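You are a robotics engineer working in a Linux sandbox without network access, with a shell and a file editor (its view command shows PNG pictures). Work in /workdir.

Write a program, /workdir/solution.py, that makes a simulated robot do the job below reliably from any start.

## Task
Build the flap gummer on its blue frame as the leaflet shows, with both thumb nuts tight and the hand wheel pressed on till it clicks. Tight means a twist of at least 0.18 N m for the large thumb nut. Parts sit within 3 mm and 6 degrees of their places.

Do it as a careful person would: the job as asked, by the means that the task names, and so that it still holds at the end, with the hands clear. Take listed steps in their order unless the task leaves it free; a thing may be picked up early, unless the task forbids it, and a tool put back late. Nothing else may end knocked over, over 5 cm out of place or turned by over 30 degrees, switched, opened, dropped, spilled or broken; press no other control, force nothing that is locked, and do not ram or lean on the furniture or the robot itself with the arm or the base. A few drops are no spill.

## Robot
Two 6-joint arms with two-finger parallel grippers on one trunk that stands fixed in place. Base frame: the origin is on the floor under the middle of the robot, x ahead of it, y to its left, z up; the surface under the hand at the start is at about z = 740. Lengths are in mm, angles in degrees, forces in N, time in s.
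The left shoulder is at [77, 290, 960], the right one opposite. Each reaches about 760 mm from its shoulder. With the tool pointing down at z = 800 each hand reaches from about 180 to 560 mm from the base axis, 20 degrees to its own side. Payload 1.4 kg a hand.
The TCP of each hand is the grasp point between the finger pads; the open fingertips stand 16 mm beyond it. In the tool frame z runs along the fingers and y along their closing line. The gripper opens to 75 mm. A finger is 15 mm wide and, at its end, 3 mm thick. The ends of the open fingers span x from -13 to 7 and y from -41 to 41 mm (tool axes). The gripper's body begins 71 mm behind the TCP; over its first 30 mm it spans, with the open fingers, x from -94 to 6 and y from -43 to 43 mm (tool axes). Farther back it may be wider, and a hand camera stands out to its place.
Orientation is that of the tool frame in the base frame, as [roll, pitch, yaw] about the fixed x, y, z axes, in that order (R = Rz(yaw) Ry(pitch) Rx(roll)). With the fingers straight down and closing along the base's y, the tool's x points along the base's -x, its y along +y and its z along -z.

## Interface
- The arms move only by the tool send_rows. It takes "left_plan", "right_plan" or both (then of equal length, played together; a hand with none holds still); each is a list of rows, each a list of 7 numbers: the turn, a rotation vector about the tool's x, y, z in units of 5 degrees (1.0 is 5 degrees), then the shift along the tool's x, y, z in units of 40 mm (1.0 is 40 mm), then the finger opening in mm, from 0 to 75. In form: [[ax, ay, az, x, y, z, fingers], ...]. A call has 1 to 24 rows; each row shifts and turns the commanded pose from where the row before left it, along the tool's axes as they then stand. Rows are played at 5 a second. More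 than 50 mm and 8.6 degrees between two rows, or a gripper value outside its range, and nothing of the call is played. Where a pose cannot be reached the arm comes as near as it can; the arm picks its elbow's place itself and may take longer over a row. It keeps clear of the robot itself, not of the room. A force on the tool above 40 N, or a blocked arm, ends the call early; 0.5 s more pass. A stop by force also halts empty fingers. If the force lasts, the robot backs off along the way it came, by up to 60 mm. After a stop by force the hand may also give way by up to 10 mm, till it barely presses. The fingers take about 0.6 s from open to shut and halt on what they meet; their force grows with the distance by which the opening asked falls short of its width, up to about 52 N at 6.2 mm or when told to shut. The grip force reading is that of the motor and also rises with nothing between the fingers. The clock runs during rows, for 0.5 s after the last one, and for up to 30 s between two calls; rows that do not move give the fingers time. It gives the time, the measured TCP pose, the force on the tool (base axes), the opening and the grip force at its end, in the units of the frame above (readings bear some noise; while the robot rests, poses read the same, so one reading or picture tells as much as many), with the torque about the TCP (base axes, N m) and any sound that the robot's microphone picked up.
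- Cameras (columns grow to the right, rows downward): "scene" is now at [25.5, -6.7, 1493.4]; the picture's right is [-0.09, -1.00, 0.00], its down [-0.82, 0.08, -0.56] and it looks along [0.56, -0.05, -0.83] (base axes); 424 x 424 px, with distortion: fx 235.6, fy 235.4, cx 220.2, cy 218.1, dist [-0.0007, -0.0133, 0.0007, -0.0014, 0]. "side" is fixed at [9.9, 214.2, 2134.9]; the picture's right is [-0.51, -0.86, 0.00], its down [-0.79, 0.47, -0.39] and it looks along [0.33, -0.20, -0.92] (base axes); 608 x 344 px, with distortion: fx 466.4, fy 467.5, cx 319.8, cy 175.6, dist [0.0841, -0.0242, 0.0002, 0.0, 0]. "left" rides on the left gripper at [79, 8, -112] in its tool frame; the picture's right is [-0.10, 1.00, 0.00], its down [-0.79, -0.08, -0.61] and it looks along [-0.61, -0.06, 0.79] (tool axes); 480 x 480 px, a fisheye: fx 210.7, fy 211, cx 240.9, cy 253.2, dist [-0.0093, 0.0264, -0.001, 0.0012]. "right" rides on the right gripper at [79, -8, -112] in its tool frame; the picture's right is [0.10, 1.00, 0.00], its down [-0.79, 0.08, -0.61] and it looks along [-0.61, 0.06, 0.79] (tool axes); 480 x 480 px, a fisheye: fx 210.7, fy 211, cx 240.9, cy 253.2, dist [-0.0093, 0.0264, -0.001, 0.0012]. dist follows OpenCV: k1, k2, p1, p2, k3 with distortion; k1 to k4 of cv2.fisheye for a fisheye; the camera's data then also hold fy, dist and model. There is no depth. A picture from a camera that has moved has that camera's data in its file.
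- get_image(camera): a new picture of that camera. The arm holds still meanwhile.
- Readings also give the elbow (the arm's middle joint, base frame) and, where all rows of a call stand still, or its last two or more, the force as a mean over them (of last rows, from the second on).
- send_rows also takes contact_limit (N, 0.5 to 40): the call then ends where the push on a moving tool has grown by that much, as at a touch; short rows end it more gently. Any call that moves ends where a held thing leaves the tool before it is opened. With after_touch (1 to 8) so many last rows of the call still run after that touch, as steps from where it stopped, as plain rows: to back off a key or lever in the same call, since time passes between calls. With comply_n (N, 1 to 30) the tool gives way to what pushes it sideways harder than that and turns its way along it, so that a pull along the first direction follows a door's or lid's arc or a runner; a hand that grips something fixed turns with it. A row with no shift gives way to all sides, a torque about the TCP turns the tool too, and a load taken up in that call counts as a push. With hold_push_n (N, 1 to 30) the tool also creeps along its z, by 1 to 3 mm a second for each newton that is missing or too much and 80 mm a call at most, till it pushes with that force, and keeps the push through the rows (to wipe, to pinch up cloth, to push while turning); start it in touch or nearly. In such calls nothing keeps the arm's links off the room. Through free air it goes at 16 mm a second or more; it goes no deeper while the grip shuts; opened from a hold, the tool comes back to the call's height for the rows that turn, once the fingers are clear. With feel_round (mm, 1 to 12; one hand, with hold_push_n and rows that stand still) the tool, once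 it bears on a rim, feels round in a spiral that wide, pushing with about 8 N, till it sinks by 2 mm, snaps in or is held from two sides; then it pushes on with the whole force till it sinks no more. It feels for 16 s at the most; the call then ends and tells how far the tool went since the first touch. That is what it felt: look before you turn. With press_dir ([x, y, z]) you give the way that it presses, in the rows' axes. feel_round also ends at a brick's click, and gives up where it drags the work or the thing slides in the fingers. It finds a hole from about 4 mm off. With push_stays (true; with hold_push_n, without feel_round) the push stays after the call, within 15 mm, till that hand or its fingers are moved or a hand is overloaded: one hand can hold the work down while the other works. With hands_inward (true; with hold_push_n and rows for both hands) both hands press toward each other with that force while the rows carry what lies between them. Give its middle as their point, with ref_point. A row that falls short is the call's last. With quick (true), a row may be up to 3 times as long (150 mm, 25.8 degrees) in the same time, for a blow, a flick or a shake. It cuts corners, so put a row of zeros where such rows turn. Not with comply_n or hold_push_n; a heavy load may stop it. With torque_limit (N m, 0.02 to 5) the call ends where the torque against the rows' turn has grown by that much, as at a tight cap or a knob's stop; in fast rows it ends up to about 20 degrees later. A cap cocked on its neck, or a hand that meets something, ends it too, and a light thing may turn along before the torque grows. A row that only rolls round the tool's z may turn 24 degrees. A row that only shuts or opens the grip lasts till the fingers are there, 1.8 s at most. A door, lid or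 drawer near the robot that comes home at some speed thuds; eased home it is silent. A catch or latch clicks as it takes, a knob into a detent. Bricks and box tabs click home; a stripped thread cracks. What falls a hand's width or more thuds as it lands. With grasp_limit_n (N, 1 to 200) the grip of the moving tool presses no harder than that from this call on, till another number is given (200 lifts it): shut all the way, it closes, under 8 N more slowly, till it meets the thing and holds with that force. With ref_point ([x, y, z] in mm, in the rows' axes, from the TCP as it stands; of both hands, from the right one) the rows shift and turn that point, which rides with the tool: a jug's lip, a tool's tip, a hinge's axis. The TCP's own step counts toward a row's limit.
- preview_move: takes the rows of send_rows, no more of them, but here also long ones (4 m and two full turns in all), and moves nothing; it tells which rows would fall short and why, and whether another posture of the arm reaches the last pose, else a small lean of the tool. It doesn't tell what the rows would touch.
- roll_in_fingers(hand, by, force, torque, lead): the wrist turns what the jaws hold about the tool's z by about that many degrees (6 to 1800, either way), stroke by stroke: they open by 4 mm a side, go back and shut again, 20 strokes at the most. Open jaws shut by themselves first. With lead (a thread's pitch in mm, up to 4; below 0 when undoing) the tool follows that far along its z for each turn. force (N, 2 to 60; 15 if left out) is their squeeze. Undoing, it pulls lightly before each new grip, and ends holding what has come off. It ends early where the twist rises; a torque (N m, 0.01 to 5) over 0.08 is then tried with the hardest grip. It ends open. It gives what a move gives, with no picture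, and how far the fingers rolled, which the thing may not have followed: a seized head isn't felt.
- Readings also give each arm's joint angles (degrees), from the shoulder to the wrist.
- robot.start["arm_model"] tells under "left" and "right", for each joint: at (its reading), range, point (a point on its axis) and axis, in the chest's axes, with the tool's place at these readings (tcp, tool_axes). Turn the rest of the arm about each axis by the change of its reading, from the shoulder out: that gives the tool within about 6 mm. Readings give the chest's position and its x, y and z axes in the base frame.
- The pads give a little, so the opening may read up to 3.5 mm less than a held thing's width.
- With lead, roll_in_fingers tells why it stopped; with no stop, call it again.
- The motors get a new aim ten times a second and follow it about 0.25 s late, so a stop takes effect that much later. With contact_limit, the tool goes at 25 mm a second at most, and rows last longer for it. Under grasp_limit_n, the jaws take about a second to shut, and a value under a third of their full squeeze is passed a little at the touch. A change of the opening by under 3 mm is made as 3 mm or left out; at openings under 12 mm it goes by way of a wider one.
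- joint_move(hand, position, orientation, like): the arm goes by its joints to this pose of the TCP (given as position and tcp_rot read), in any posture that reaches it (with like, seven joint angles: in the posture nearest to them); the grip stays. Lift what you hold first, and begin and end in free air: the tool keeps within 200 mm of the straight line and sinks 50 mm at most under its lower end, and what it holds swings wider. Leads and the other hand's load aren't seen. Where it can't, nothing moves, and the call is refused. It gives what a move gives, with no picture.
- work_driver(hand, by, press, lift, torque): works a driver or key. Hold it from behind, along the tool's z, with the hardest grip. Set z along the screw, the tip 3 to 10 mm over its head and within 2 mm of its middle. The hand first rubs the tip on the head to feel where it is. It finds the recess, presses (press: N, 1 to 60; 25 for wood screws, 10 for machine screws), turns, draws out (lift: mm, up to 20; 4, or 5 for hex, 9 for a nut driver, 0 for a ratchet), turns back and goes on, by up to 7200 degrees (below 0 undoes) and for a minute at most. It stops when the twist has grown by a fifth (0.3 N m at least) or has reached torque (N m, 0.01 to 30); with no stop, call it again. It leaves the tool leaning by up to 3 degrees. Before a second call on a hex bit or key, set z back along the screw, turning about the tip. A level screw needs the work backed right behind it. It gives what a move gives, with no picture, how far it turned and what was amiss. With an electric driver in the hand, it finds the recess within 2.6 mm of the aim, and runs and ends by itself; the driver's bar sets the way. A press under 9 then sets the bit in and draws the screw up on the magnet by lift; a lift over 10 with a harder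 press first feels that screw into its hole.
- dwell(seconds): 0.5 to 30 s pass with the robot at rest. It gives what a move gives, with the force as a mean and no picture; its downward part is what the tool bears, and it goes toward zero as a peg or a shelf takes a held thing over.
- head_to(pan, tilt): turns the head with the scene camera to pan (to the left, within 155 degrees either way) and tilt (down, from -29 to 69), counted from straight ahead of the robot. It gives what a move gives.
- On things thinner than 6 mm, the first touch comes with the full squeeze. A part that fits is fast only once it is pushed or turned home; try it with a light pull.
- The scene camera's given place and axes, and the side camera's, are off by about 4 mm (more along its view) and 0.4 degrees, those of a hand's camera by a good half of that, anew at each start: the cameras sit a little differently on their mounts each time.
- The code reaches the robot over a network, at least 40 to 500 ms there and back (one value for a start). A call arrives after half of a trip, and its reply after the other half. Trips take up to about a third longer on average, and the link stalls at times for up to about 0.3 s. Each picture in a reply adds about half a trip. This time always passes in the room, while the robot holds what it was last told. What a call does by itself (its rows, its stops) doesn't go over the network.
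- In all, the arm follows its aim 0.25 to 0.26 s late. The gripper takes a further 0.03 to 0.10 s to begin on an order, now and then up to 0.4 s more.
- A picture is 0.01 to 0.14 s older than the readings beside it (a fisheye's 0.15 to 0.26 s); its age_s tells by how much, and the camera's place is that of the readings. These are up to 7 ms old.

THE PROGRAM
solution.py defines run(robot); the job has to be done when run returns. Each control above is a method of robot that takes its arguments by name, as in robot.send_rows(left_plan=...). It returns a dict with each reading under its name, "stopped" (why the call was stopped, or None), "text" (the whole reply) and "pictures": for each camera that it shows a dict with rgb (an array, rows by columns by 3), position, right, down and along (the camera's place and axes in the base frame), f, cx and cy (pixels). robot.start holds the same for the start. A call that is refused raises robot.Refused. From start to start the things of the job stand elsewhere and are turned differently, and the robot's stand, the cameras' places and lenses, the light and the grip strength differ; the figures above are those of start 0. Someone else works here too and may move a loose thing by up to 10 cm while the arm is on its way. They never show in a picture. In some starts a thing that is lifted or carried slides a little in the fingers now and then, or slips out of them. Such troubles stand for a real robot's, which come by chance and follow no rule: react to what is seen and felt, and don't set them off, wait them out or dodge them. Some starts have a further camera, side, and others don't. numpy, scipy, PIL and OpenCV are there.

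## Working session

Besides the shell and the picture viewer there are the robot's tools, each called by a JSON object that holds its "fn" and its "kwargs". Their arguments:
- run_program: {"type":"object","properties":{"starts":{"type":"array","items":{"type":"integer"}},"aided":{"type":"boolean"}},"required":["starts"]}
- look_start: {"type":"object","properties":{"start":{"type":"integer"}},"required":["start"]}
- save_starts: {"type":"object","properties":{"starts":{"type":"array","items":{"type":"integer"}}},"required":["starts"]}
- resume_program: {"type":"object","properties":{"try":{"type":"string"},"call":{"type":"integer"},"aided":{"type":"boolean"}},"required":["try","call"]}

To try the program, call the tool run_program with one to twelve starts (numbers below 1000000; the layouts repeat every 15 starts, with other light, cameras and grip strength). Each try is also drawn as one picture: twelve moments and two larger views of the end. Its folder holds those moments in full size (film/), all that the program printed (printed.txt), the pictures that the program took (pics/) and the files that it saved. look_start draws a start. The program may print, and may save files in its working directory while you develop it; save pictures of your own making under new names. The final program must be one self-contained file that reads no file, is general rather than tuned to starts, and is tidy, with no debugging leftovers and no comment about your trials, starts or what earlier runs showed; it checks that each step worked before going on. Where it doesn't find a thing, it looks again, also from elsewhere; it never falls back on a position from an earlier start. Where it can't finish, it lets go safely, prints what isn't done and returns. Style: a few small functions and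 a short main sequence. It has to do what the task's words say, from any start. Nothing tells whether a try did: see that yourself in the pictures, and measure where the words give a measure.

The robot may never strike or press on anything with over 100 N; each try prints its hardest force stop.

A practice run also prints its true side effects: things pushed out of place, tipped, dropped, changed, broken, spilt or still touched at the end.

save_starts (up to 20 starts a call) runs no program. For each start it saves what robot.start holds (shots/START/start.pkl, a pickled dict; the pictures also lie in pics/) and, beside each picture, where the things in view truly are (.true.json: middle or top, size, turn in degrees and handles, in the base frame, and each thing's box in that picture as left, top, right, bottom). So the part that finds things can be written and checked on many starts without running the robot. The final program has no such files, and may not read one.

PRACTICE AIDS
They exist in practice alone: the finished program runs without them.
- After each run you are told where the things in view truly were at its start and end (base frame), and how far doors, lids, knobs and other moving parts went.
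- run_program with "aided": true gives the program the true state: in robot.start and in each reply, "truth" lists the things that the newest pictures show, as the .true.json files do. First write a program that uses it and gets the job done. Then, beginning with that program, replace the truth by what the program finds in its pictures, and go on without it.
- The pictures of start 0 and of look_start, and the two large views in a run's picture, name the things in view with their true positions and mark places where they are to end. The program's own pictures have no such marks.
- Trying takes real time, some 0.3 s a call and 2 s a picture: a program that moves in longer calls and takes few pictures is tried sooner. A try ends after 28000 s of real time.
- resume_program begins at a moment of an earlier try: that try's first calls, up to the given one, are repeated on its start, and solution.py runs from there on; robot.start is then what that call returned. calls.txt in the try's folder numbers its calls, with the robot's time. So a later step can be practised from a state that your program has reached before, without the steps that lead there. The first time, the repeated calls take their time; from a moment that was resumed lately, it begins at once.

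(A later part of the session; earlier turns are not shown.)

```bash
cd /workdir; cat src/a_geometry.py src/b_shapes.py src/b_things.py
```

```text
"""Builds the flap gummer with two soft arms, guided by the hand cameras. Lengths in mm, angles in degrees."""
import collections
import functools
import itertools

import cv2
import numpy as np
from scipy.optimize import least_squares
from scipy.spatial import cKDTree
from scipy.spatial.transform import Rotation

BENCH = 740.0
DOWN = np.diag([-1.0, 1, -1])
UP = np.array([0.0, 0, 1])


class Trouble(Exception):
    """A step did not work out."""


# ---------------------------------------------------------------- geometry

def turn(vector):
    return Rotation.from_rotvec(np.array(vector, float), degrees=True).as_matrix()


def rotvec(rotation):
    return Rotation.from_matrix(rotation[..., :3, :3]).as_rotvec(degrees=True)


def about(axis, angle):
    return turn(np.multiply.outer(angle, np.eye(3)["xyz".index(axis)]))


def pose(rotation=np.eye(3), place=(0, 0, 0)):
    out = np.zeros(np.broadcast_shapes(np.shape(rotation)[:-2], np.shape(place)[:-1]) + (4, 4))
    out[..., :3, :3], out[..., :3, 3], out[..., 3, 3] = rotation, place, 1
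    return out


def shift(x=0, y=0, z=0):
    return pose(place=(x, y, z))


def on_bench(x, y, yaw):
    return pose(about("z", yaw), np.stack(np.broadcast_arrays(x, y, BENCH), -1))


def nudge(six):
    """The pose for a rotation vector and a shift."""
    return pose(turn(six[:3]), six[3:])


def difference(a, b):
    """The rotation vector and shift, in a's axes, that lead from a to b."""
    step = inv(a) @ b
    return np.concatenate([rotvec(step), step[..., :3, 3]], -1)


def carry(where, points):
    return np.asarray(points) @ np.swapaxes(where[..., :3, :3], -1, -2) + where[..., None, :3, 3]


def unit(vector):
    return vector / (norm(vector)[..., None] + 1e-12)


def norm(vector):
    return np.linalg.norm(vector, axis=-1)


def line(a, b, step=12.0):
    """Poses on the straight way from a to b, without a."""
    six = difference(a, b)
    count = int(max(norm(six[3:]) / step, norm(six[:3]) / 4)) + 1
    return [a @ nudge(six * (i + 1) / count) for i in range(count)]


inv = np.linalg.inv


# ---------------------------------------------------------------- shapes

# Red against blue, green against purple, and lightness, all relative to the bench; nan stands for any.
ANY = np.nan
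COLOURS = dict(bench=(0, 0, 0), blue=(-.55, -.05, ANY), bronze=(.95, -.1, ANY), brass=(.8, .15, ANY),
               red=(.75, -.4, ANY), orange=(1, -.28, ANY), yellow=(1.1, .25, ANY), wood=(.55, -.08, ANY),
               cream=(.1, 0, 1), steel=(0, 0, ANY), black=(0, 0, -1), hole=(ANY, ANY, -2), finger=(0, 0, -1))
TINTS = np.array(list(COLOURS.values()), float)
FINGER = list(COLOURS).index("finger")


class Solid:
    """A convex solid between two rings of corners."""

    def __init__(self, lower, upper, colour, bevel=0.0):
        count = len(lower)
        self.colour, self.bevel = list(COLOURS).index(colour), bevel
        self.corners = c = np.vstack([lower, upper]).astype(float)
        i = np.arange(count)
        j = (i + 1) % count
        lids = [np.cross(c[k + 1] - c[k], c[k + count // 2 + 1] - c[k]) for k in (0, count)]
        normals, anchors = unit(np.vstack([np.cross(c[j] - c[i], c[i + count] - c[i]), *lids])), c[np.r_[i, 0, count]]
        self.normals = normals * np.sign(((anchors - c.mean(0)) * normals).sum(1))[:, None]
        self.offsets = (self.normals * anchors).sum(1)
        self.faces = [*c[np.c_[i, j, j + count, i + count]], c[:count], c[count:]]
        self.edges = c[np.c_[np.r_[i, i + count, i], np.r_[j, j + count, i + count]]]
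        self.sides = self.normals[np.c_[np.r_[i, i, i], np.r_[0 * i + count, 0 * i + count + 1, (i - 1) % count]]]


class Shape:
    """Some solids, with points along their edges."""

    def __init__(self, *solids, step=2.0):
        self.solids = solids
        self.normals, self.offsets, self.corners, edges, sides = (
            np.concatenate([getattr(solid, name) for solid in solids])
            for name in ("normals", "offsets", "corners", "edges", "sides"))
        self.low, self.high = self.corners.min(0), self.corners.max(0)
        self.middle, self.radius = (self.low + self.high) / 2, norm(self.high - self.low) / 2
        self.first = np.cumsum([0] + [len(solid.offsets) for solid in solids[:-1]])
        along = edges[:, 1] - edges[:, 0]
        counts = np.ceil(norm(along) / step).astype(int) * (norm(along) > .5)
        edge = np.repeat(np.arange(len(edges)), counts)
        share = np.concatenate([(np.arange(count) + .5) / count for count in counts if count])
        self.points = edges[edge, 0] + share[:, None] * along[edge]
        self.tangents, self.sides = unit(along[edge]), sides[edge]
        self.bevels = np.concatenate([[solid.bevel] * len(solid.edges) for solid in solids])[edge]

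    def outline(self, eye):
        """Points, directions and bevels of the edges that would show from eye if nothing hid them."""
        facing = np.einsum("ijk,ik->ij", self.sides, eye - self.points) > 0
        rim, both, flat = facing[:, 0] ^ facing[:, 1], self.sides.sum(1), self.sides.prod(1).sum(1)
        outward = unit(np.cross(self.tangents, eye - self.points))
        outward = np.where(rim[:, None], outward * np.sign((outward * both).sum(1))[:, None], unit(both))
        points = self.points + self.bevels[:, None] * (outward - both / (1 + flat)[:, None])
        shown = rim | (facing.all(1) & (flat < .8))
        return points[shown], self.tangents[shown], self.bevels[shown]


def span(size):
    return (-size, size) if np.isscalar(size) else size


def prism(x, outline, colour, bevel=0.0):
    return Solid(*[[(end, y, z) for y, z in outline] for end in span(x)], colour, bevel)


def box(x, y, z, colour, bevel=0.0):
    y, z = span(y), span(z)
    return prism(x, [(y[0], z[0]), (y[1], z[0]), (y[1], z[1]), (y[0], z[1])], colour, bevel)


def circle(radius):
    count = 12 if radius < 5 else 24
    angles = np.arange(count) * 2 * np.pi / count
    return np.c_[np.cos(angles), np.sin(angles)] * radius * 2 / (1 + np.cos(np.pi / count))


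def peg(x, y, z, radius, colour):
    return Solid(*[[(x + u, y + v, end) for u, v in circle(radius)] for end in z], colour)


def hole(x, y, z, radius):
    return peg(x, y, (z - .3, z + .1), radius, "hole")


def axle(x, radius, colour="steel"):
    return prism(x, circle(radius), colour)


def frame_end(s):
    """Posts, lugs, pins and stud at one end of the frame: x runs along the rollers, y from the label to the back."""
    x, base, top = (s * 83.4, s * 96.7), 21.8, 108
    outlines = ([(-14.5, base), (5.3, base), (5.3, 105), (2.3, top), (-14.5, top)],
                [(25.5, base), (45.3, base), (45.3, top), (28.5, top), (25.5, 105)],
                [(45.3, base), (48.8, base), (48.8, 58), (45.3, 61)],
                [(57.8, base), (67.3, base), (67.3, 60), (60.8, 60), (57.8, 57)])
    blocks = ((x, (5.3, 25.5), 45), (x, (48.8, 57.8), 48.5), ((s * 59.2, s * 72.5), (-61, -15.9), 64),
              ((s * 42.4, s * 58), (-13.6, -10.8), 26), ((s * 42.4, s * 58), (41.5, 45.2), 26),
              ((s * 77.1, s * 80.6), (.3, 30), 26))
    pins = ((90, 35.4, (top, 136.5), 2.9), (90, -4.6, (top, 120), 2.5),
            (66, -51.1, (64, 83.6), 2.5), (66, -23.1, (64, 83.6), 2.5))
    return ([prism(x, outline, "blue") for outline in outlines]
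            + [box(u, v, (base, height), "blue") for u, v, height in blocks]
            + [peg(s * u, v, z, radius, "steel") for u, v, z, radius in pins])


def finger(s, gap, more=0.0, colour="finger"):
    """One finger in the tool's axes, grown by more."""
    rings = [[(x, s * (gap / 2 + y), z) for x, y in ((back - more, -more), (5.5 + more, -more),
                                                     (5.5 + more, thick + more), (back - more, thick + more))]
             for z, back, thick in ((16 + more, -5, 3), (-10, -26, 9), (-35, -45, 20), (-52, -83, 28), (-64, -90, 28))]
    return [Solid(a, b, colour) for a, b in zip(rings, rings[1:])]


@functools.lru_cache
def finger_points(gap):
    return Shape(*finger(-1, gap), *finger(1, gap), step=7).points


BOTH = (-1, 1)
PALM = [box((-90, 3), 44, (-90, -68), "finger"), peg(-44, 0, (-250, -90), 30, "finger")]
HOUSING = Shape(*PALM, box((-45, -12), 22, (-90, -68), "finger"), box((70, 101), 22, (-137, -107), "finger"),
                box((3, 70), 15, (-140, -120), "finger"), step=16).points
SHAPES = {
    "frame": Shape(box(105, (-69.5, 71.2), (0, 21.8), "blue", 2.4), *frame_end(-1), *frame_end(1), step=2.5),
    "block": Shape(box(10.3, 5.4, (0, 4), "bronze"),
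                   *[prism(10.3, [(s * 5.4, 0), (s * 9.6, 0), (s * 9.6, 30.6), (s * 7, 30.6), (s * 5.4, 29)], "bronze")
                     for s in BOTH],
                   *[box((t * 7.6, t * 10.3), (s * 9.6, s * 13.3), (0, 30.6), "bronze") for s in BOTH for t in BOTH]),
    "trough": Shape(box(74.5, 23.5, (0, 1.5), "steel"), *[box(75.8, (s * 23.5, s * 25), (0, 22.8), "steel") for s in BOTH],
                    *[box((s * 74.3, s * 75.8), 23.5, (0, 22.8), "steel") for s in BOTH]),
    "brass roller": Shape(axle(69, 17, "brass"), axle(78.2, 7.6), axle(102.8, 4.9), axle((102, 106), 7.3),
                          axle((106, 119), 3.7)),
    "red roller": Shape(axle(69, 13.9, "red"), axle(78.2, 7.6), axle(102.8, 4.9)),
    "wiper": Shape(box(100, 4.1, (0, 22), "steel"), box(81.5, (-20.6, -4.1), (5, 6.6), "yellow")),
    "cap": Shape(box(11, 28.9, (0, 8.4), "steel"), hole(0, -20, 8.4, 3.35), hole(0, 20, 8.4, 3.35)),
    "buffer": Shape(peg(0, 0, (0, 9.3), 9, "black"), hole(0, 0, 9.3, 3.3)),
    "nut": Shape(peg(0, 0, (0, 12.1), 12.5, "brass"), hole(0, 0, 12.1, 2.95)),
    "wheel": Shape(peg(0, 0, (15, 23), 27, "black"), peg(0, 0, (0, 15), 9, "black"), peg(0, 0, (22, 23.2), 6, "brass")),
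    "table": Shape(box(79.9, 28, (0, 5.8), "cream"), *[hole(s * 66, t * 14, 5.8, 3.4) for s in BOTH for t in BOTH]),
    "fence": Shape(box(7, 25.8, (0, 15.6), "orange"), hole(0, -14, 15.6, 3.4), hole(0, 14, 15.6, 3.4)),
    "mount": Shape(box((-60, 175), 435, (0, 160), "black"), step=20),
    "rest": Shape(box(80, 28, (0, 14), "wood")),
    "rack": Shape(box(100, 74.5, (0, 3.6), "wood"),
                  *[box((s * 83.5, s * 93.5), (y + t * 5, y + t * 15), (3.6, 29), "wood")
                    for s in BOTH for t in BOTH for y in (-40, 40)]),
}



# ---------------------------------------------------------------- the kit

# count: how many there are. rest: the height of the shape's origin when it lies ready. level, colour: where in the
# shape it is sought, and what shows there. period: the turn after which it looks the same (0: round). weight: in N.
# grips: the axis that the fingers close along, the width there, the height of the pads, the lowest level for the
# fingertips, and how far off the middle they may be. gates: the heights in the frame at which it enters a fit.
Kind = collections.namedtuple("Kind", "count rest level colour period weight grips gates", defaults=(0, (), ()))
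KINDS = {
    "frame": Kind(1, 0, 21.8, "blue", 360),
    "block": Kind(4, 0, 15, "bronze", 180, .8, [("x", 20.6, 24, 1, 0), ("y", 26.6, 24, 1, 0)], [106]),
    "trough": Kind(1, 0, 22.8, "steel", 180, 1, [("y", 50, 14, 6, 60)], [110, 78, 26]),
    "brass roller": Kind(1, 25, 0, "brass", 360, 5, [("y", 34, -2, -12, 20)], [114, 81]),
    "wiper": Kind(1, 0, 6.6, "yellow", 360, 2, [("y", 8.2, 15, 9, 40)], [103, 59]),
    "red roller": Kind(1, 25, 0, "red", 180, 2, [("y", 27.8, -1, -12, 40)], [114]),
    "cap": Kind(2, 0, 8.4, "steel", 180, .6, [("x", 22, 4, 0, 18), ("y", 57.8, 4, 0, 0)], [137]),
    "buffer": Kind(2, 0, 9.3, "black", 0, 0, [("y", 18, 4, .5, 0)], [137]),
    "nut": Kind(2, 0, 12.1, "brass", 0, .4, [("y", 25, 6, 2, 0)], [137]),
    "wheel": Kind(1, 0, 23, "black", 0, .5, [("y", 54, 19, 2, 0)]),
    "table": Kind(1, 14, 5.8, "cream", 180, .7, [("y", 56, 3, -2, 60)], [84]),
    "fence": Kind(2, 0, 15.6, "orange", 180, .2, [("x", 14, 9, 2, 16), ("y", 51.6, 9, 2, 0)], [84]),
}
# The leaflet's steps: each part with its seat in the frame's axes.
STEPS = [
    *[("block", shift(s * 90, 15.4, 45.5)) for s in BOTH],
    ("trough", shift(0, 15.4, 21.8)),
    ("brass roller", shift(0, 15.4, 54.7)),
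    ("wiper", shift(0, 53.3, 48.5)),
    *[("block", shift(s * 90, 15.4, 76.5)) for s in BOTH],
    ("red roller", shift(0, 15.4, 85.7)),
    *[("cap", shift(s * 90, 15.4, 108)) for s in BOTH],
    *[("buffer", shift(s * 90, 35.4, 116.4)) for s in BOTH],
    *[("nut", shift(s * 90, 35.4, 125.7)) for s in BOTH],
    ("wheel", pose(about("y", 90), (106, 15.4, 54.7))),
    ("table", shift(0, -37.1, 64)),
    *[("fence", shift(s * 66, -37.1, 69.8)) for s in BOTH],
]


class Thing:
    """A thing on the bench, or one that rides on a hand or on the frame."""

    def __init__(self, kind, where):
        self.kind, self.shape, self.on, self.local = kind, SHAPES[kind], None, where

    @property
    def pose(self):
        return self.on.pose @ self.local if self.on else self.local

    @property
    def place(self):
        return self.pose[:3, 3]

    @property
    def corners(self):
        return carry(self.pose, self.shape.corners)

    def put(self, where, on=None):
        self.on, self.local = on, inv(on.pose) @ where if on else where


def symmetries(kind):
    """The turns that leave a part as it was."""
    period = KINDS[kind].period or 15
    rolls = np.arange(0, 360, 15) if "roller" in kind else [0]
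    return pose(about("z", np.arange(0, 360, period))[:, None] @ about("x", rolls)).reshape(-1, 4, 4)


def alike(kind, where, wanted):
    """Of the poses that are as good as where, the one that is turned most like wanted."""
    poses = where @ symmetries(kind)
    return poses[(poses * wanted)[:, :3, :3].sum((1, 2)).argmax()]
```

```bash
cd /workdir; cat src/c_vision.py src/d_arm.py
```

```text
# ---------------------------------------------------------------- seeing

def tint(rgb):
    light = rgb.mean(-1) + .2
    red, green, blue = np.moveaxis(rgb, -1, 0)
    return np.stack([(red - blue) / light, (green - (red + blue) / 2) / light, np.log(np.maximum(light, .1) / 1.2)], -1)


def cast(scene, rays):
    """Depth, colour and normal at which rays from the camera meet the scene: (shape, pose in the camera) pairs."""
    normals = np.vstack([shape.normals @ where[:3, :3].T for shape, where in scene]).astype(np.float32)
    offsets = np.concatenate([shape.offsets + shape.normals @ where[:3, :3].T @ where[:3, 3] for shape, where in scene])
    solids = [solid for shape, _ in scene for solid in shape.solids]
    first = np.cumsum([0] + [len(solid.offsets) for solid in solids[:-1]])
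    slope = rays.astype(np.float32) @ normals.T + np.float32(1e-9)
    reach, far = (offsets - .03).astype(np.float32) / slope, np.float32(1e9)
    enter = np.where(slope < 0, reach, -far)
    near = np.maximum.reduceat(enter, first, 1)
    near[(near > np.minimum.reduceat(np.where(slope < 0, far, reach), first, 1)) | (near < 0)] = far
    depth, colours = near.min(1), np.array([solid.colour for solid in solids])
    return depth, np.where(depth < far, colours[near.argmin(1)], 0), normals[(enter == depth[:, None]).argmax(1)]


class View:
    """A picture of a hand's fisheye camera, balanced on the grey gripper so that the bench is about 1, 1, 1."""

    def __init__(self, picture, hand):
        self.hand, self.joints = hand, hand.joints
        self.focal, self.centre = np.float32([(picture["f"], picture["fy"]), (picture["cx"], picture["cy"])])
        self.bend = np.float32([*picture["dist"][::-1], 1])
        self.gripper = Shape(*finger(-1, hand.gap, 1.2), *finger(1, hand.gap, 1.2), *PALM, step=50)
        grey = picture["rgb"][400:450, 215:265].mean((0, 1)) + 1
        self.white = 100 * grey / grey.mean() * [1.025, 1.01, .965]
        self.rgb = (picture["rgb"] / self.white).astype(np.float32)

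    @property
    def pose(self):
        return self.hand.tool_at(self.joints) @ self.hand.mount

    def project(self, points):
        """Pixels of points in the camera's axes."""
        off = norm(points[..., :2])[..., None] + 1e-9
        angle = np.arctan2(off, points[..., 2:])
        return points[..., :2] / off * angle * np.polyval(self.bend, angle ** 2) * self.focal + self.centre

    def rays(self, pixels):
        flat = (pixels - self.centre) / self.focal
        angle = off = norm(flat)[..., None] + 1e-9
        for _ in range(8):
            angle = off / np.polyval(self.bend, angle ** 2)
        return np.concatenate([flat / off * np.sin(angle), np.cos(angle)], -1)

    def inside(self, pixels):
        return ((pixels > 3) & (pixels < len(self.rgb) - 4)).all(-1) & (norm(pixels - self.centre) < 235)

    def hidden(self, pixels):
        """Whether the gripper covers these pixels."""
        mask = np.zeros(self.rgb.shape[:2], np.uint8)
        for solid in self.gripper.solids:
            for face in solid.faces:
                cv2.fillConvexPoly(mask, self.project(carry(inv(self.hand.mount), face)).round().astype(np.int32), 1)
        return cv2.remap(cv2.dilate(mask, np.ones((11, 11))), pixels.astype(np.float32), None, cv2.INTER_NEAREST) > 0

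    def sample(self, pixels, smooth=cv2.INTER_LINEAR):
        return cv2.remap(self.rgb, pixels.astype(np.float32), None, smooth)

    def scene(self, shape, where, others):
        """The shape, the gripper and such other things as lie in line with the shape, in the camera's axes."""
        if others is None:
            return [(shape, inv(self.pose) @ where)]
        scene = [(s, inv(self.pose) @ p) for s, p in [(shape, where), *[(o.shape, o.pose) for o in others]]]
        middles = np.array([carry(p, s.middle)[0] for s, p in scene])
        sizes = np.arcsin(np.minimum([s.radius for s, _ in scene] / norm(middles), 1))
        near = np.arccos(np.clip(unit(middles) @ unit(middles[0]), -1, 1)) < sizes + sizes[0]
        return [*itertools.compress(scene, near), (self.gripper, inv(self.hand.mount))]


class Edges:
    """The edges of a shape that should show in a view, and the steps of colour that are due across them."""

    def __init__(self, view, shape, where, others, most=800):
        scene = view.scene(shape, where, others)
        self.view, self.pose = view, scene[0][1]
        points, tangents, bevels = shape.outline(inv(self.pose)[:3, 3])
        seen = carry(self.pose, points)
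        keep = np.flatnonzero(view.inside(view.project(seen)))
        keep = keep[np.linspace(0, len(keep) - 1, min(len(keep), most)).astype(int)]
        keep = keep[cast(scene, unit(seen[keep]))[0] > norm(seen[keep]) - 1 - 4 * bevels[keep]]
        if len(keep) < 8:
            raise Trouble("the thing is out of sight")
        pixels = view.project(seen[keep])
        across = unit(view.project(seen[keep] + .1 * tangents[keep] @ self.pose[:3, :3].T) - pixels) @ [[0, 1], [-1, 0]]
        gap = (.9 + 95 * bevels[keep] / norm(seen[keep]))[:, None] * across
        (_, a, facing_a), (_, b, facing_b) = (cast(scene, view.rays(pixels + s * gap)) for s in BOTH)
        real = ((a != b) | ((facing_a * facing_b).sum(1) < .8)) & (a + b > 0) & (a != FINGER) & (b != FINGER)
        if real.sum() < 8:
            raise Trouble("the thing is hidden")
        self.points, self.pixels, self.across = points[keep[real]], pixels[real], across[real]
        step = np.nan_to_num(TINTS[b[real]] - TINTS[a[real]])
        hue = norm(step[:, :2])[:, None]
        self.due = np.where(hue > .3, step * [1, 1, 0] / (.4 * hue ** 2 + 1e-6), np.sign(step) * [0, 0, 6.5])
        self.worth = np.where(self.due.any(1), 1, .5)
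        sorts = 64 * np.maximum(a, b)[real] + 4 * np.minimum(a, b)[real] + np.abs(tangents[keep[real]]).argmax(1)
        self.rarity = (np.bincount(sorts)[sorts] + 6.0) ** -.6

    def share(self, weights):
        """How much of the edges these weights stand for; each sort of edge has a say, however short it is."""
        return self.rarity @ weights / (self.rarity @ self.worth + .5)

    def contrast(self, before, after):
        agree = np.clip(np.einsum("ijk,ik->ij", tint(after) - tint(before), self.due), 0, 1)
        step = norm(after - before) / (after + before + .6).mean(-1)
        return np.where(self.worth[:, None] < 1, .5, agree) * step ** 2 / (step ** 2 + .12 ** 2)

    def search(self, reach):
        """Lists the steps in the picture along each edge's normal, with their weights."""
        offsets = np.arange(-reach - 1.5, reach + 1.6, .5)
        lines = self.pixels[:, None] + offsets[:, None] * self.across[:, None]
        along = (self.across @ [[0, 1], [-1, 0]])[:, None]
        colours = sum(self.view.sample(lines + s * along, cv2.INTER_CUBIC) for s in (-.8, 0, .8)) / 3
        steps = norm(colours[:, 2:] - colours[:, :-2])
        a, b, c = steps[:, 1:-3], steps[:, 2:-2], steps[:, 3:-1]
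        peak = (b > a) & (b >= c)
        self.offsets = offsets[3:-3] + peak * .25 * (a - c) / np.minimum(a - 2 * b + c, -1e-6)
        self.weights = peak * self.contrast(colours[:, :-6], colours[:, 6:])

    def match(self, moved, blur):
        weights = self.weights * np.exp(-(self.offsets - moved[:, None]) ** 2 / (2 * blur ** 2))
        best = np.arange(len(moved)), weights.argmax(1)
        return self.offsets[best] - moved, weights[best]

    def slopes(self):
        """How far each edge moves in the picture when the shape turns or shifts in its own axes."""
        seen = carry(self.pose, self.points)
        slope = np.stack([((self.view.project(seen + .01 * axis) - self.pixels) * self.across).sum(1) * 100
                          for axis in self.pose[:3, :3].T], 1)
        return np.hstack([np.radians(np.cross(self.points, slope)), slope])

    def best_slide(self, reach):
        """The pixel of the edges' middle before and after the slide that lays them best on the picture, and a score."""
        stride = 1 + reach // 12
        slides = np.mgrid[-reach:reach + 1:stride, -reach:reach + 1:stride].reshape(2, -1).T
        sides = (self.view.sample((self.pixels + s * (.5 + .7 * stride) * self.across)[:, None] + slides) for s in BOTH)
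        scores = self.share(self.contrast(*sides))
        return self.pixels.mean(0) + [(0, 0), slides[scores.argmax()]], scores.max()


def slide(view, shape, guess, reach, others=()):
    """Moves the shape level by up to about reach, to where its edges agree best with the picture."""
    edges = Edges(view, shape, guess, others, 250)
    middle = carry(guess, edges.points.mean(0))[0] - view.pose[:3, 3]
    pixels, score = edges.best_slide(int(reach * view.focal[0] / norm(middle)) + 1)
    old, new = (ray * middle[2] / min(ray[2], -.1) for ray in view.rays(pixels) @ view.pose[:3, :3].T)
    return shift(*(new - old)[:2]) @ guess, score


class Fit:
    """A shape's pose as seen in a view, the share of its edges that were found, and how certain the pose is."""

    def __init__(self, view, where, share, certainty):
        self.view, self.in_camera, self.share, self.certainty = view, inv(view.pose) @ where, share, certainty

    @property
    def pose(self):
        return self.view.pose @ self.in_camera


def refine(view, shape, guess, spread, others=(), blurs=(3, 1.5, .8), start=None):
    """Lays the shape's edges on the picture. spread: how far off the guess may be, as turns and shifts in the
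    shape's axes."""
    where, trust = guess if start is None else start, np.diag(1 / np.square(spread, dtype=float))
    for blur in blurs:
        edges = Edges(view, shape, where, others)
        edges.search(int(2 * blur + 1.5))
        slopes, strayed, change = edges.slopes(), difference(guess, where), np.zeros(6)
        for narrowing in (1, 1, .8, .8, .6, .6, .6):
            errors, weights = edges.match(slopes @ change, blur * narrowing)
            pull = slopes.T * weights * min(4, 400 / len(weights))
            change += np.linalg.solve(pull @ slopes + trust, pull @ errors - trust @ (change + strayed))
        where = where @ nudge(change)
    return Fit(view, where, edges.share(edges.match(slopes @ change, 1)[1]), pull @ slopes)



# ---------------------------------------------------------------- arms

LOWEST = np.array([-145, -88, -72, -178, -80, -118.0])
HIGHEST = np.array([145, 118, 85, -2, 80, 118.0])
UPPER_ARM, FOREARM, WRIST, TOOL = np.array([(0, 0, 264), (245, 0, 60), (0, 0, -74), (-44, 0, -166.3)])
# For each joint: its stiffness in N mm a degree, the middle and half the width of the band of aims in which friction
# holds it, by how much it scatters in a small step, and by how many rows it trails the shoulder.
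STIFFNESS = np.array([1750, 1900, 1900, 235, 235, 160])
SAG, SLACK = np.array([0, -.3, -.15, 0, 0, 0]), np.array([.33, 1.5, .85, 1.1, 1.1, .8])
SCATTER, LAG = np.array([.07, .25, .25, .14, .1, .12]), np.array([0, 0, 0, .6, .6, .6])


def links(side, joints):
    """The poses of elbow, wrist and tool for the joint angles of the left (side 1) or right (-1) arm."""
    swing, shoulder, elbow, pitch, roll, spin = np.moveaxis(joints, -1, 0)
    elbow = (shift(60, 300 * side, 960) @ pose(about("z", swing)) @ pose(about("y", shoulder), (20, 0, 0))
             @ pose(about("y", elbow), UPPER_ARM))
    wrist = elbow @ pose(about("y", pitch), FOREARM)
    return elbow, wrist, wrist @ pose(about("x", roll) @ about("z", spin), WRIST) @ pose(DOWN, TOOL)


def inverse(side, tool):
    """The joint angles for one or many poses of the tool; out of reach, the elbow's goes beyond its range."""
    rotation = tool[..., :3, :3] @ DOWN
    x, y, z = np.moveaxis(tool[..., :3, 3] - rotation @ TOOL - [60, 300 * side, 960], -1, 0)
    swing = np.arctan2(y, x)
    cos, sin = np.cos(swing)[..., None], np.sin(swing)[..., None]
    ahead, aside = cos * rotation[..., 0, :] + sin * rotation[..., 1, :], cos * rotation[..., 1, :] - sin * rotation[..., 0, :]
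    pitch = np.arctan2(ahead[..., 2], rotation[..., 2, 2])
    x, z, upper, fore = np.hypot(x, y) - 20 + 74 * np.sin(pitch), z + 74 * np.cos(pitch), norm(UPPER_ARM), norm(FOREARM)
    bend = np.arccos(np.clip((x * x + z * z - upper ** 2 - fore ** 2) / (2 * upper * fore), -1, 1))
    shoulder = np.arctan2(x, z) - np.arctan2(fore * np.sin(bend), upper + fore * np.cos(bend))
    elbow = bend - np.arctan2(FOREARM[0], FOREARM[2])
    return np.degrees(np.stack([swing, shoulder, elbow, pitch - shoulder - elbow, -np.arcsin(aside[..., 2].clip(-1, 1)),
                                np.arctan2(aside[..., 0], aside[..., 1])], -1))


class Hand:
    """One arm with its gripper and camera. It is steered by its joint angles, which are soft and stick."""

    def __init__(self, robot, name):
        self.robot, self.name, self.side = robot, name, 1 if name == "left" else -1
        self.shoulder = np.array([60, 300 * self.side, 960])
        self.offsets, self.sag, self.slack = np.zeros(6), SAG, SLACK
        self.force, self.opening, self.held = np.zeros(3), 75.0, None
        self.read(robot.start)
        self.aim = self.joints
        camera = robot.start["pictures"][name]
        axes = turn(rotvec(np.transpose([camera["right"], camera["down"], camera["along"]])))
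        self.mount = inv(self.pose) @ pose(axes, camera["position"])

    def read(self, reply):
        name, side = self.name, self.side
        rough = np.delete(reply[name + "_joint angles"], 2) * [-side, 1, 1, 1, side, side] - [0, 0, 90, 90, 90 * side, 0]
        rotation = Rotation.from_euler("xyz", reply[name + "_tcp_rot"], degrees=True).as_matrix()
        self.joints = np.clip(inverse(side, pose(rotation, reply[name + "_position"])), rough - .1, rough + .1)
        self.gap, self.reply = reply[name + "_width"], reply

    def tool_at(self, joints):
        return links(self.side, joints + self.offsets)[2]

    @property
    def pose(self):
        return self.tool_at(self.joints)

    def joints_for(self, tool):
        return inverse(self.side, tool) - self.offsets

    def margin(self, tool):
        """How far the joints stay from the ends of their ranges at these poses; the elbow's counts less."""
        joints = self.joints_for(tool)
        return (np.minimum(joints - LOWEST, HIGHEST - joints) * [1, 1, .5, 1, 1, 1]).min(-1)

    def nearest(self, tool):
        """The joint angles for a pose, which is leant outward as far as the reach demands."""
        axis = unit(np.cross(tool[:3, 3] - self.shoulder, UP))
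        leant = pose(turn(np.outer(np.arange(0, 60, .5), axis)) @ tool[:3, :3], tool[:3, 3])
        return np.clip(self.joints_for(leant[np.minimum(self.margin(leant), 1.5).argmax()]), LOWEST, HIGHEST)

    def hull(self, joints, gap):
        """Points on fingers, gripper and forearm."""
        elbow, wrist, tool = links(self.side, joints + self.offsets)
        under = [(x, y, z) for x, z in ((40, -35), (100, 15), (160, 25), (220, 20)) for y in (-25, 25)]
        motors = [(x, y, z) for x in (-95, -30, 35) for y in (-30, 30) for z in (-105, -30)]
        gripper = np.vstack([finger_points(round(gap)), HOUSING])
        return np.concatenate([carry(tool, gripper), carry(elbow, under), carry(wrist, motors)], -2)

    def slopes(self, joints, place):
        """How the tool turns, and how a place on it shifts, for a degree of each joint."""
        tools = self.tool_at(joints + np.eye(7, 6, -1) / 100)
        marks = tools @ inv(tools[0]) @ shift(*place)
        return difference(marks[0], marks[1:]) * 100

    def look(self):
        return View(self.robot.get_image(camera=self.name)["pictures"][self.name], self)

    def jump(self, joints):
        """Goes by the joints; afterwards the aim is known for certain."""
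        goal = links(self.side, joints)[2]
        angles = Rotation.from_matrix(goal[:3, :3]).as_euler("xyz", degrees=True)
        self.read(self.robot.joint_move(hand=self.name, position=goal[:3, 3].tolist(), orientation=angles.tolist()))
        self.aim = joints

    def rows(self, aims):
        """The rows that lead the aim through these joint angles."""
        rows = []
        for aim in np.clip(aims, LOWEST, HIGHEST):
            for count in itertools.count(1):
                poses = links(self.side, np.linspace(self.aim, aim, count + 1))[2]
                steps = difference(poses[:-1], poses[1:])
                if norm(steps[:, :3]).max() < 8.4 and norm(steps[:, 3:]).max() < 48:
                    break
            rows += [[*step.tolist(), float(self.opening)] for step in steps / [5, 5, 5, 40, 40, 40]]
            self.aim = aim
        return rows

    def play(self, aims):
        rows = self.rows(aims)
        for first in range(0, len(rows), 24):
            self.read(self.robot.send_rows(**{self.name + "_plan": rows[first:first + 24]}))
            if self.reply["stopped"] or "out of reach" in self.reply["text"]:
                reason = self.reply["stopped"] or "out of reach"
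                self.jump(self.joints)
                raise Trouble(f"the {self.name} arm was stopped: {reason}")

    def bias(self, joints):
        """By how much the aim has to lead the joints to bear the arm, what it holds and the force it is to give."""
        tool = self.tool_at(joints)
        force = self.force + (UP * KINDS[self.held.kind].weight if self.held else 0)
        place = (tool @ self.held.local if self.held else tool)[:3, 3]
        return self.sag + self.slopes(joints, place)[:, 3:] @ force / STIFFNESS

    def follow(self, path, free=True):
        """Drags the joints through these angles, then lets them rest in the middle of their friction. In free air,
        what they fall short by corrects the idea of that friction."""
        aims, start, stuck, way = [], self.joints, self.joints, np.zeros(6)
        for goal, speed in zip(path, np.gradient([start, *path, path[-1]], axis=0)[1:]):
            moving = np.abs(goal - stuck) > .08
            way, stuck = np.where(moving, np.sign(goal - stuck), way), np.where(moving, goal, stuck)
            rest = stuck + self.bias(stuck)
            aims.append(rest + way * self.slack + LAG * speed)
        self.play([*aims, *[rest + way * self.slack] * 2, rest])
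        if free:
            short = np.clip(way * (stuck - self.joints), -.8, .8)
            short = np.where(np.abs(self.joints - start) < .1, np.maximum(short, .3 * SLACK * np.abs(way)), short)
            self.slack = np.clip(self.slack + .4 * short, .7 * SLACK, 1.8 * SLACK)
            self.sag = np.clip(self.sag + .3 * short * way, SAG - SLACK, SAG + SLACK)

    def glide(self, path, pace=1.0, free=True):
        """Follows a path of joint angles with a soft start and stop; pace 1 is about 170 mm a second."""
        path = np.vstack([self.joints, *path])
        tools = self.tool_at(path)
        steps = difference(tools[:-1], tools[1:])
        gone = np.cumsum([0, *np.maximum(norm(steps[:, :3]) / 6.5, norm(steps[:, 3:]) / 34) + 1e-6]) / pace
        count = int(gone[-1] + min(4, 1 + 2 * gone[-1]))
        speeds = np.minimum(np.minimum(np.arange(count), np.arange(count)[::-1]) + .7, 3.5)
        times = np.cumsum(speeds) / speeds.sum() * gone[-1]
        self.follow(np.transpose([np.interp(times, gone, angles) for angles in path.T]), free)

    def way(self, start, goal):
        return [self.nearest(tool) for tool in line(start, goal)]

    def move(self, goal, pace=1.0, free=True):
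        self.glide(self.way(self.pose, goal), pace, free)

    def grip(self, opening):
        rows, self.opening = 3 + int(abs(opening - self.gap) / 25), opening
        self.play([self.joints + self.bias(self.joints)] * rows)

    def settle(self, goal, place, spread, dip=False, tries=6):
        """Brings the tool to a pose with as few joints as will do. spread: the turns and the shifts at a place
        that are tolerable. With dip the shoulder stays, so that the goal is reached later by that joint alone."""
        for _ in range(tries):
            here = carry(self.pose @ inv(goal), place)[0]
            error = np.r_[rotvec(goal @ inv(self.pose)), place - here] / spread
            slopes, choices = self.slopes(self.joints, here) / spread, []
            for moved in itertools.product((0, 1), (1,) if dip else (0, 1), *[(0, 1)] * 4):
                step = np.linalg.lstsq(slopes.T * moved, error, rcond=None)[0]
                noise = SCATTER * norm(slopes) * moved * [1, not dip, 1, 1, 1, 1]
                choices.append((norm(error - step @ slopes) ** 2 + noise @ noise + .2 * sum(moved), step))
            step = min(choices, key=lambda choice: choice[0])[1] * [1, not dip, 1, 1, 1, 1]
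            if np.abs(step).max() < .08 or choices[0][0] < 1.2:
                return
            self.follow([self.joints + step + np.sign(step.round(3)) * .05])

    def dip(self, place, depth):
        """Lowers a place on the tool by the shoulder alone, which keeps the other joints' errors out of it."""
        angle = -depth / self.slopes(self.joints, place)[1, 5]
        self.glide([self.joints + np.eye(6)[1] * angle], .1, False)
```

```bash
cd /workdir; cat src/e_finding.py src/f_planning.py
```

```text
# ---------------------------------------------------------------- finding things

LYING = np.array([1.5, 1.5, 10, 10, 10, 5])
CELL = 2.0


class TopView:
    """A view laid flat on the bench, as if seen from straight above."""

    def __init__(self, view, size=460):
        self.view, self.eye, self.size = view, view.pose[:3, 3], size
        ahead = view.pose[:3, :3] @ [0, -.35, .94]
        middle = self.eye[:2] + 200 * ahead[:2]
        steps = (np.arange(size) - size / 2) * CELL
        self.grid = np.stack(np.meshgrid(middle[0] + steps, middle[1] + steps, [BENCH]), -1)[:, :, 0].astype(np.float32)
        pixels = view.project(carry(inv(view.pose).astype(np.float32), self.grid))
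        rgb, self.seen = view.sample(pixels), view.inside(pixels) & ~view.hidden(pixels)
        around = cv2.medianBlur((rgb.mean(-1) * 100).clip(0, 255).astype(np.uint8), 81).astype(np.float32) / 100
        self.tint = tint(rgb / around.clip(.6, 1.5)[..., None])
        slope = ((cv2.Sobel(rgb, -1, 1, 0) + 1j * cv2.Sobel(rgb, -1, 0, 1)) ** 2).sum(-1) / (rgb.mean(-1) + .3) ** 2
        slope *= self.seen / (np.abs(slope) + 1)
        self.slope = cv2.GaussianBlur(slope.real, (0, 0), .8) + 1j * cv2.GaussianBlur(slope.imag, (0, 0), .8)
        self.seen &= norm(self.grid - self.eye) < 560
        self.plain = self.seen & (np.abs(self.slope) < .08) & (np.abs(tint(rgb)) < [.2, .08, .55]).all(-1)
        self.busy = self.seen & (cv2.blur(np.abs(self.slope), (25, 25)) > .03) & (cv2.blur(np.float32(self.plain), (80, 80)) > .12)

    def at(self, chart, places):
        return cv2.remap(np.uint8(chart), np.float32(places - self.grid[0, 0, :2]) / CELL, None, cv2.INTER_NEAREST)

    def shows(self, where, radius):
        """Whether most of the bench around a place is in this view."""
        return self.at(self.seen, where[:2, 3] + radius * np.array([[(0, 0), (.7, 0), (-.7, 0), (0, .7), (0, -.7)]])).sum() > 3

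    def candidates(self, kind, most):
        """Likely poses of a kind of thing, with scores for its colour and outline."""
        _, rest, level, colour, symmetry = KINDS[kind][:5]
        shape, wanted = SHAPES[kind], np.array(COLOURS[colour], np.float32)
        scale = (self.eye[2] - BENCH) / (self.eye[2] - BENCH - rest - level)
        off = ((self.tint - wanted) / np.float32([.15 + .3 * abs(wanted[0]), .2, .6]))[..., np.isfinite(wanted)]
        alike = self.seen * np.exp(-(off ** 2).sum(-1) / 2)
        level_points = np.abs(shape.points[:, 2] - level) < (16 if kind == "block" else .5)
        rim = np.flatnonzero(level_points & (np.abs(shape.tangents[:, 2]) < .1))
        rim = rim[np.linspace(0, len(rim) - 1, 40).astype(int)]
        body = np.vstack([solid.corners for solid in shape.solids if solid.colour == list(COLOURS).index(colour)])
        area = body.min(0) + np.ptp(body, axis=0) * np.mgrid[.2:.8:4j, .2:.8:3j, 0:1].reshape(3, -1).T
        possible = self.busy & (cv2.dilate(alike, np.ones((int(shape.radius / 6) + 1,) * 2)) > .5)
        spots = np.flatnonzero(possible)[::1 + int(shape.radius / 35)].astype(np.int32)
        yaws = np.arange(0, symmetry or 1, 30 if kind in ("frame", "block") else 400 / shape.radius)
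        scores = np.zeros((len(yaws), len(spots)))
        for score, rotation in zip(scores, about("z", yaws)):
            on_rim, on_area = (np.int32(np.round(points @ rotation.T * scale / CELL) @ [1, self.size, 0])[:, None] + spots
                               for points in (shape.points[rim], area))
            due = -np.conj(shape.tangents[rim] @ rotation.T @ [1, 1j, 0]).astype(np.complex64) ** 2
            outline = (due @ self.slope.take(on_rim, mode="clip")).real / len(rim)
            score += (outline + (colour != "steel") * .3) * alike.take(on_area, mode="clip").mean(0)
        places = self.eye + (self.grid.reshape(-1, 3)[spots] - self.eye) / scale - level * UP
        best, found = scores.max(0), []
        while len(found) < most and (best > .17).any():
            i = best.argmax()
            found.append((pose(about("z", yaws[scores[:, i].argmax()]), places[i]), best[i]))
            best = best * (norm(places - places[i]) > max(25, shape.radius / 2))
        return found


def examine(view, kind, guess, reach=8, others=(), spread=LYING):
    """The best fit of a thing near a guess whose turn is uncertain."""
    shape, symmetry = SHAPES[kind], KINDS[kind][4]
    yaws = np.arange(0, symmetry or 1, 15 if kind in ("frame", "block") else 180)
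    try:
        slid = sorted((slide(view, shape, guess @ pose(rotation), reach, others) for rotation in about("z", yaws)),
                      key=lambda item: -item[1])
        blurs = (4, 3, 1.5, .8) if shape.radius > 60 else (2, 1.2, .8)
        return max((refine(view, shape, where, spread, others, blurs) for where, _ in slid[:2]), key=lambda fit: fit.share)
    except Trouble:
        return Fit(view, guess, 0, None)


def confirm(tops, kind, guesses, others=(), spread=LYING):
    """Fits a thing in the nearest views that show its place, each from its own guess where it has one. Gives the mean
    share of the fits that agree, and those fits."""
    radius, period, likely = SHAPES[kind].radius, KINDS[kind].period or 1, next(iter(guesses.values()))
    tops = sorted((top for top in tops if top in guesses or top.shows(likely, radius)), key=lambda top: norm(top.eye - likely[:3, 3]))
    fits = [examine(top.view, kind, guesses.get(top, likely), 7 + radius / 6, others, spread)
            for top in tops[:12 if kind == "frame" else 4]]
    if not fits:
        return 0, []
    poses, shares = np.array([fit.pose for fit in fits]), np.array([fit.share for fit in fits])
    off = np.array([difference(where, poses) for where in poses])
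    agree = (norm(off[..., 3:5]) < 2.5 * spread[3]) & (np.abs((off[..., 2] + period / 2) % period - period / 2) < 12)
    shares = shares * agree[(agree @ shares ** 3).argmax()]
    return shares.sum() / (len(fits) + .5), [fits[i] for i in np.argsort(-shares) if shares[i] > .7 * shares.max()]


def sightings(tops, kinds, others=(), spread=LYING):
    """Things of these kinds in the top views, each as its support, its kind and its fits; the likeliest come first."""
    found = []
    for kind in kinds:
        count, groups = KINDS[kind].count, []
        rest = sorted(((*item, top) for top in tops for item in top.candidates(kind, count + 1)), key=lambda item: -item[1])
        while rest:
            same = norm(np.array([(guess - rest[0][0])[:2, 3] for guess, _, _ in rest])) < 15 + SHAPES[kind].radius * .4
            group, rest = (list(itertools.compress(rest, which)) for which in (same, ~same))
            groups.append((sum(score for _, score, _ in group[:3]), {top: guess for guess, _, top in group}))
        for score, guesses in sorted(groups, key=lambda item: -item[0])[:count + (1 if kind == "frame" else 3)]:
            share, fits = confirm(tops, kind, guesses, others, spread)
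            found += [(share * score ** .5, kind, fits)] if fits else []
    return sorted(found, key=lambda item: -item[0])


class Bench:
    """A map of the bench top: where it shows bare, and how far it extends."""
    STEP, SIZE = 4, 500

    def __init__(self, tops, inside):
        self.places = np.float32((np.mgrid[:self.SIZE, :self.SIZE][::-1].transpose(1, 2, 0) - self.SIZE / 2) * self.STEP)
        seen, plain = (sum(top.at(getattr(top, name), self.places) for top in tops) for name in ("seen", "plain"))
        labels = cv2.connectedComponents(cv2.erode(np.uint8(plain > .55 * seen), np.ones((5, 5))))[1]
        ours = labels == np.bincount(labels[(labels > 0) & (norm(self.places - inside[:2]) < 280)]).argmax()
        self.top = cv2.fillConvexPoly(np.zeros_like(seen), cv2.convexHull(np.argwhere(ours.T)), 1)
        self.bare = self.top & np.uint8(plain > .3 * seen)

    def at(self, chart, places):
        return chart[tuple(np.moveaxis(np.int32(places[..., 1::-1] / self.STEP + self.SIZE / 2 + .5).clip(0, self.SIZE - 1), -1, 0))]

    def covered(self, corners):
        """The cells under each of these sets of points."""
        chart = np.zeros_like(self.top)
        for points in corners:
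            cv2.fillConvexPoly(chart, cv2.convexHull(np.int32(points[:, :2] / self.STEP + self.SIZE / 2 + .5)), 1)
        return chart

    def account_for(self, things):
        """Known things and their shadows do not count as strange."""
        near = cv2.dilate(self.covered([thing.corners for thing in things]), cv2.getStructuringElement(cv2.MORPH_ELLIPSE, (11, 11)))
        self.bare = cv2.morphologyEx(self.bare | near & self.top, cv2.MORPH_CLOSE, np.ones((3, 3)))

    def room(self, corners):
        """For each cell, how far it is from the bench's edge, from strange things and from these sets of points."""
        return cv2.distanceTransform(self.bare & ~self.covered(corners), cv2.DIST_L2, 5) * self.STEP


def levelled(kind, where):
    """The pose of a thing that lies ready on the bench, nearest to a measured one."""
    return on_bench(*where[:2, 3], np.degrees(np.arctan2(where[1, 0], where[0, 0]))) @ shift(z=KINDS[kind][1])


def align_camera(hand, views):
    """Corrects the camera's place on the gripper by how the fingers show in its pictures."""
    fingers = Shape(*finger(-1, hand.gap, colour="black")[:2], *finger(1, hand.gap, colour="black")[:2])
    fits = [refine(view, fingers, hand.tool_at(view.joints), [.2, .2, .2, 3, 3, 3], None, (4, 3, 2, 1, .8)) for view in views]
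    best = sorted(fits, key=lambda fit: -fit.share)[:5]
    hand.mount = shift(*-np.median([(hand.mount @ fit.in_camera)[:3, 3] for fit in best], 0)) @ hand.mount


def calibrate(hands, seen):
    """Finds the joints' zero errors, and the things' poses, with which all the fits of each thing agree."""
    things = [thing for thing, _ in seen]
    index, fits = zip(*[(i, fit) for i, (_, fits) in enumerate(seen) for fit in fits])
    views = list({id(fit.view): fit.view for fit in fits}.values())
    start, in_camera = np.array([thing.pose for thing in things]), np.array([fit.in_camera for fit in fits])
    for where, i, fit in zip(in_camera, index, fits):
        symmetry = KINDS[things[i].kind][4] or 1
        where[:] = where @ pose(about("z", symmetry * np.round(difference(fit.pose, start[i])[2] / symmetry)))
    floor = np.diag(np.square([.4, .4, .4, 1.5, 1.5, 1.5]))
    weights = np.array([np.linalg.cholesky(inv(inv(fit.certainty / 4 + 1e-4 * np.eye(6)) + floor)).T for fit in fits])
    weights[[KINDS[things[i].kind][4] == 0 for i in index], :, 2] = 0

    def errors(values):
        for hand, offsets in zip(hands, values[:12].reshape(2, 6)):
            hand.offsets = offsets
        moves = values[12:].reshape(-1, 3)
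        poses = start @ pose(about("z", moves[:, 2]), moves * [1, 1, 0])
        for thing, where in zip(things, poses):
            thing.put(where)
        cameras = {id(view): view.pose for view in views}
        off = difference(np.array([cameras[id(fit.view)] for fit in fits]) @ in_camera, poses[list(index)])
        return np.r_[np.einsum("ijk,ik->ij", weights, off).ravel(), values[:12] / np.tile([.7, 1, 1, 2, 2, 2], 2), values[12:] / 50]

    values = np.r_[hands[0].offsets, hands[1].offsets, np.zeros(3 * len(things))]
    errors(least_squares(errors, values, loss="soft_l1", x_scale="jac", max_nfev=15).x)


def overlap(a, b):
    """Whether the middle of one thing lies within the outline of the other, or nearly."""
    return any((np.abs(carry(inv(p.pose), q.place)[0] - p.shape.middle)[:2] < (p.shape.high - p.shape.middle)[:2] + 12).all()
               for p, q in ((a, b), (b, a)))


def add_things(things, found):
    """Adds the likeliest of the found things till none of a kind is missing; gives them with their fits."""
    added = []
    for _, kind, fits in found:
        new = Thing(kind, levelled(kind, fits[0].pose))
        if sum(thing.kind == kind for thing in things) < KINDS[kind][0] and not any(overlap(new, thing) for thing in things):
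            things.append(new)
            added.append((new, fits))
    return added



def add_furniture(tops, things):
    """Adds the rest under the feed table, and the rack, on which the brass roller lies beside the red one."""
    kinds, added = {thing.kind: thing.pose for thing in things}, []
    if "table" in kinds and "rest" not in kinds:
        things.append(Thing("rest", kinds["table"] @ shift(z=-KINDS["table"].rest)))
    if "red roller" in kinds and "rack" not in kinds:
        racks = [Thing("rack", kinds["red roller"] @ shift(0, s * 40, -KINDS["red roller"].rest)) for s in BOTH]
        tried = [confirm(tops, "brass roller", {None: kinds["red roller"] @ shift(0, s * 80)}, [*things, rack])
                 for s, rack in zip(BOTH, racks)]
        (_, fits), rack = max(zip(tried, racks), key=lambda item: item[0][0])
        added = add_things(things, [(1, "brass roller", fits)] if fits else [])
        things += [rack] if added else []
    return added


# ---------------------------------------------------------------- planning

Grasp = collections.namedtuple("Grasp", "tool width cost")
Leg = collections.namedtuple("Leg", "hand grasp opening source target")


def clearance(points, things):
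    """How far each set of points keeps from the things, which count as solid down to the bench."""
    gaps = np.full(points.shape[:-1], 25.0)
    for thing in things:
        shape, where = thing.shape, thing.pose
        corners = carry(where, shape.corners)
        near = ((points > corners.min(0) - [25, 25, 200]) & (points < corners.max(0) + 25)).all(-1)
        if near.any():
            normals = shape.normals @ where[:3, :3].T
            offsets = shape.offsets + normals @ where[:3, 3] + 1e3 * (normals[:, 2] < -.3)
            outside = points[near].astype(np.float32) @ normals.T.astype(np.float32) - offsets.astype(np.float32)
            gaps[near] = np.minimum(gaps[near], np.maximum.reduceat(outside, shape.first, 1).min(1))
    return gaps.min(-1)


@functools.lru_cache
def grasps(kind):
    """The ways to hold a part, with the tool's pose in the part's axes."""
    found, tip = [], finger(1, 0)[0].corners
    flips, tilts = (0, 180) if KINDS[kind].period == 360 else (0,), (*range(-50, 51, 10), -45, 45, 54, 57)
    for axis, width, height, lowest, reach in KINDS[kind].grips:
        for flip, tilt, off in itertools.product(flips, tilts, sorted({-reach, 0, reach})):
            tool = pose(about("y", -tilt) @ DOWN, (off, 0, height)) @ shift(2, 0, -9)
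            tool = shift(z=max(0, lowest - carry(tool, tip)[:, 2].min())) @ tool
            cost = (tilt / 30) ** 2 + 5 * (off != 0) + 3 * (width > KINDS[kind].grips[0][1])
            found.append(Grasp(pose(about("z", flip + 90 * (axis == "x"))) @ tool, width, cost))
    return found


def strain(hand, tools, rise):
    """How awkward it is for an arm to take these poses and to rise straight up from them."""
    margins = np.minimum(hand.margin(tools), hand.margin(shift(z=rise) @ tools))
    return np.where(margins > 1.5, 8 * np.exp(-np.abs(margins) / 8), np.inf)


def crowding(hand, tool, gap, things, least):
    """How near the hand comes to the things and the bench at this pose, as a cost."""
    hull = hand.hull(hand.joints_for(tool), gap)
    heights = hull[:, 2] - BENCH
    room = min(clearance(hull, things), np.where(norm(hull - tool[:3, 3]) < 60, 10 * heights + 20, heights - 3).min())
    return 5 * np.exp(-room / 3) if room > least else np.inf


class Station:
    """Places at which a part may rest, with what it costs to have each hand and grasp there. The fingers open by
    play on each side; at a place that is askew, they turn the part by that much as they shut."""

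    def __init__(self, hands, kind, places, things, rise=30, play=8, least=2, askew=0):
        self.hands, self.grasps, self.things, self.least = hands, grasps(kind), things, least
        self.poses = np.reshape(places, (-1, 1, 4, 4)) @ symmetries(kind)
        self.tools = self.poses[:, :, None] @ np.array([grasp.tool for grasp in self.grasps])
        askew = np.radians(np.abs(askew) + np.zeros(len(self.poses)))[:, None]
        widths = [grasp.width for grasp in self.grasps] / np.cos(askew) + 15 * np.tan(askew)
        self.openings = np.minimum(widths + 2 * play, 75)
        extra = np.where(widths < 68, 25 * askew, np.inf)[:, None]
        self.costs = np.array([strain(hand, self.tools, rise) + extra for hand in hands])
        self.checked = np.zeros(self.costs.shape, bool)

    def best(self):
        """The cost for each place and each pair of hand and grasp."""
        return np.hstack(self.costs.min(2))

    def check(self, place, pair):
        """Gives the part's best pose for this pair, and whether its cost already included the crowding."""
        side, grasp = divmod(pair, len(self.grasps))
        at = side, place, self.costs[side, place, :, grasp].argmin(), grasp
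        known, self.checked[at] = self.checked[at], True
        if not known:
            self.costs[at] += crowding(self.hands[side], self.tools[at[1:]], self.openings[place, grasp], self.things, self.least)
        return self.poses[at[1:3]], known


def route(*stations):
    """The cheapest way of a part through these stations, as its cost and its legs."""
    hands, ways = stations[0].hands, stations[0].grasps
    price = np.tile([grasp.cost for grasp in ways], len(hands)) + 8
    for _ in range(800):
        totals, choices = np.zeros(1), []
        for here, there in zip(stations, stations[1:]):
            holding = totals[:, None] + here.best() + price
            arriving = holding.min(0) + there.best()
            totals = arriving.min(1)
            choices.insert(0, (here, there, holding.argmin(0), arriving.argmin(1)))
        if not np.isfinite(totals.min()):
            break
        place, legs, sure = totals.argmin(), [], True
        for here, there, origins, pairs in choices:
            pair, (side, grasp) = pairs[place], divmod(pairs[place], len(ways))
            (target, a), (source, b) = there.check(place, pair), here.check(origins[pair], pair)
            place, sure = origins[pair], sure and a and b
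            legs.insert(0, Leg(hands[side], ways[grasp], here.openings[place, grasp], source, target))
        if sure:
            return totals.min(), legs
    return np.inf, []
```

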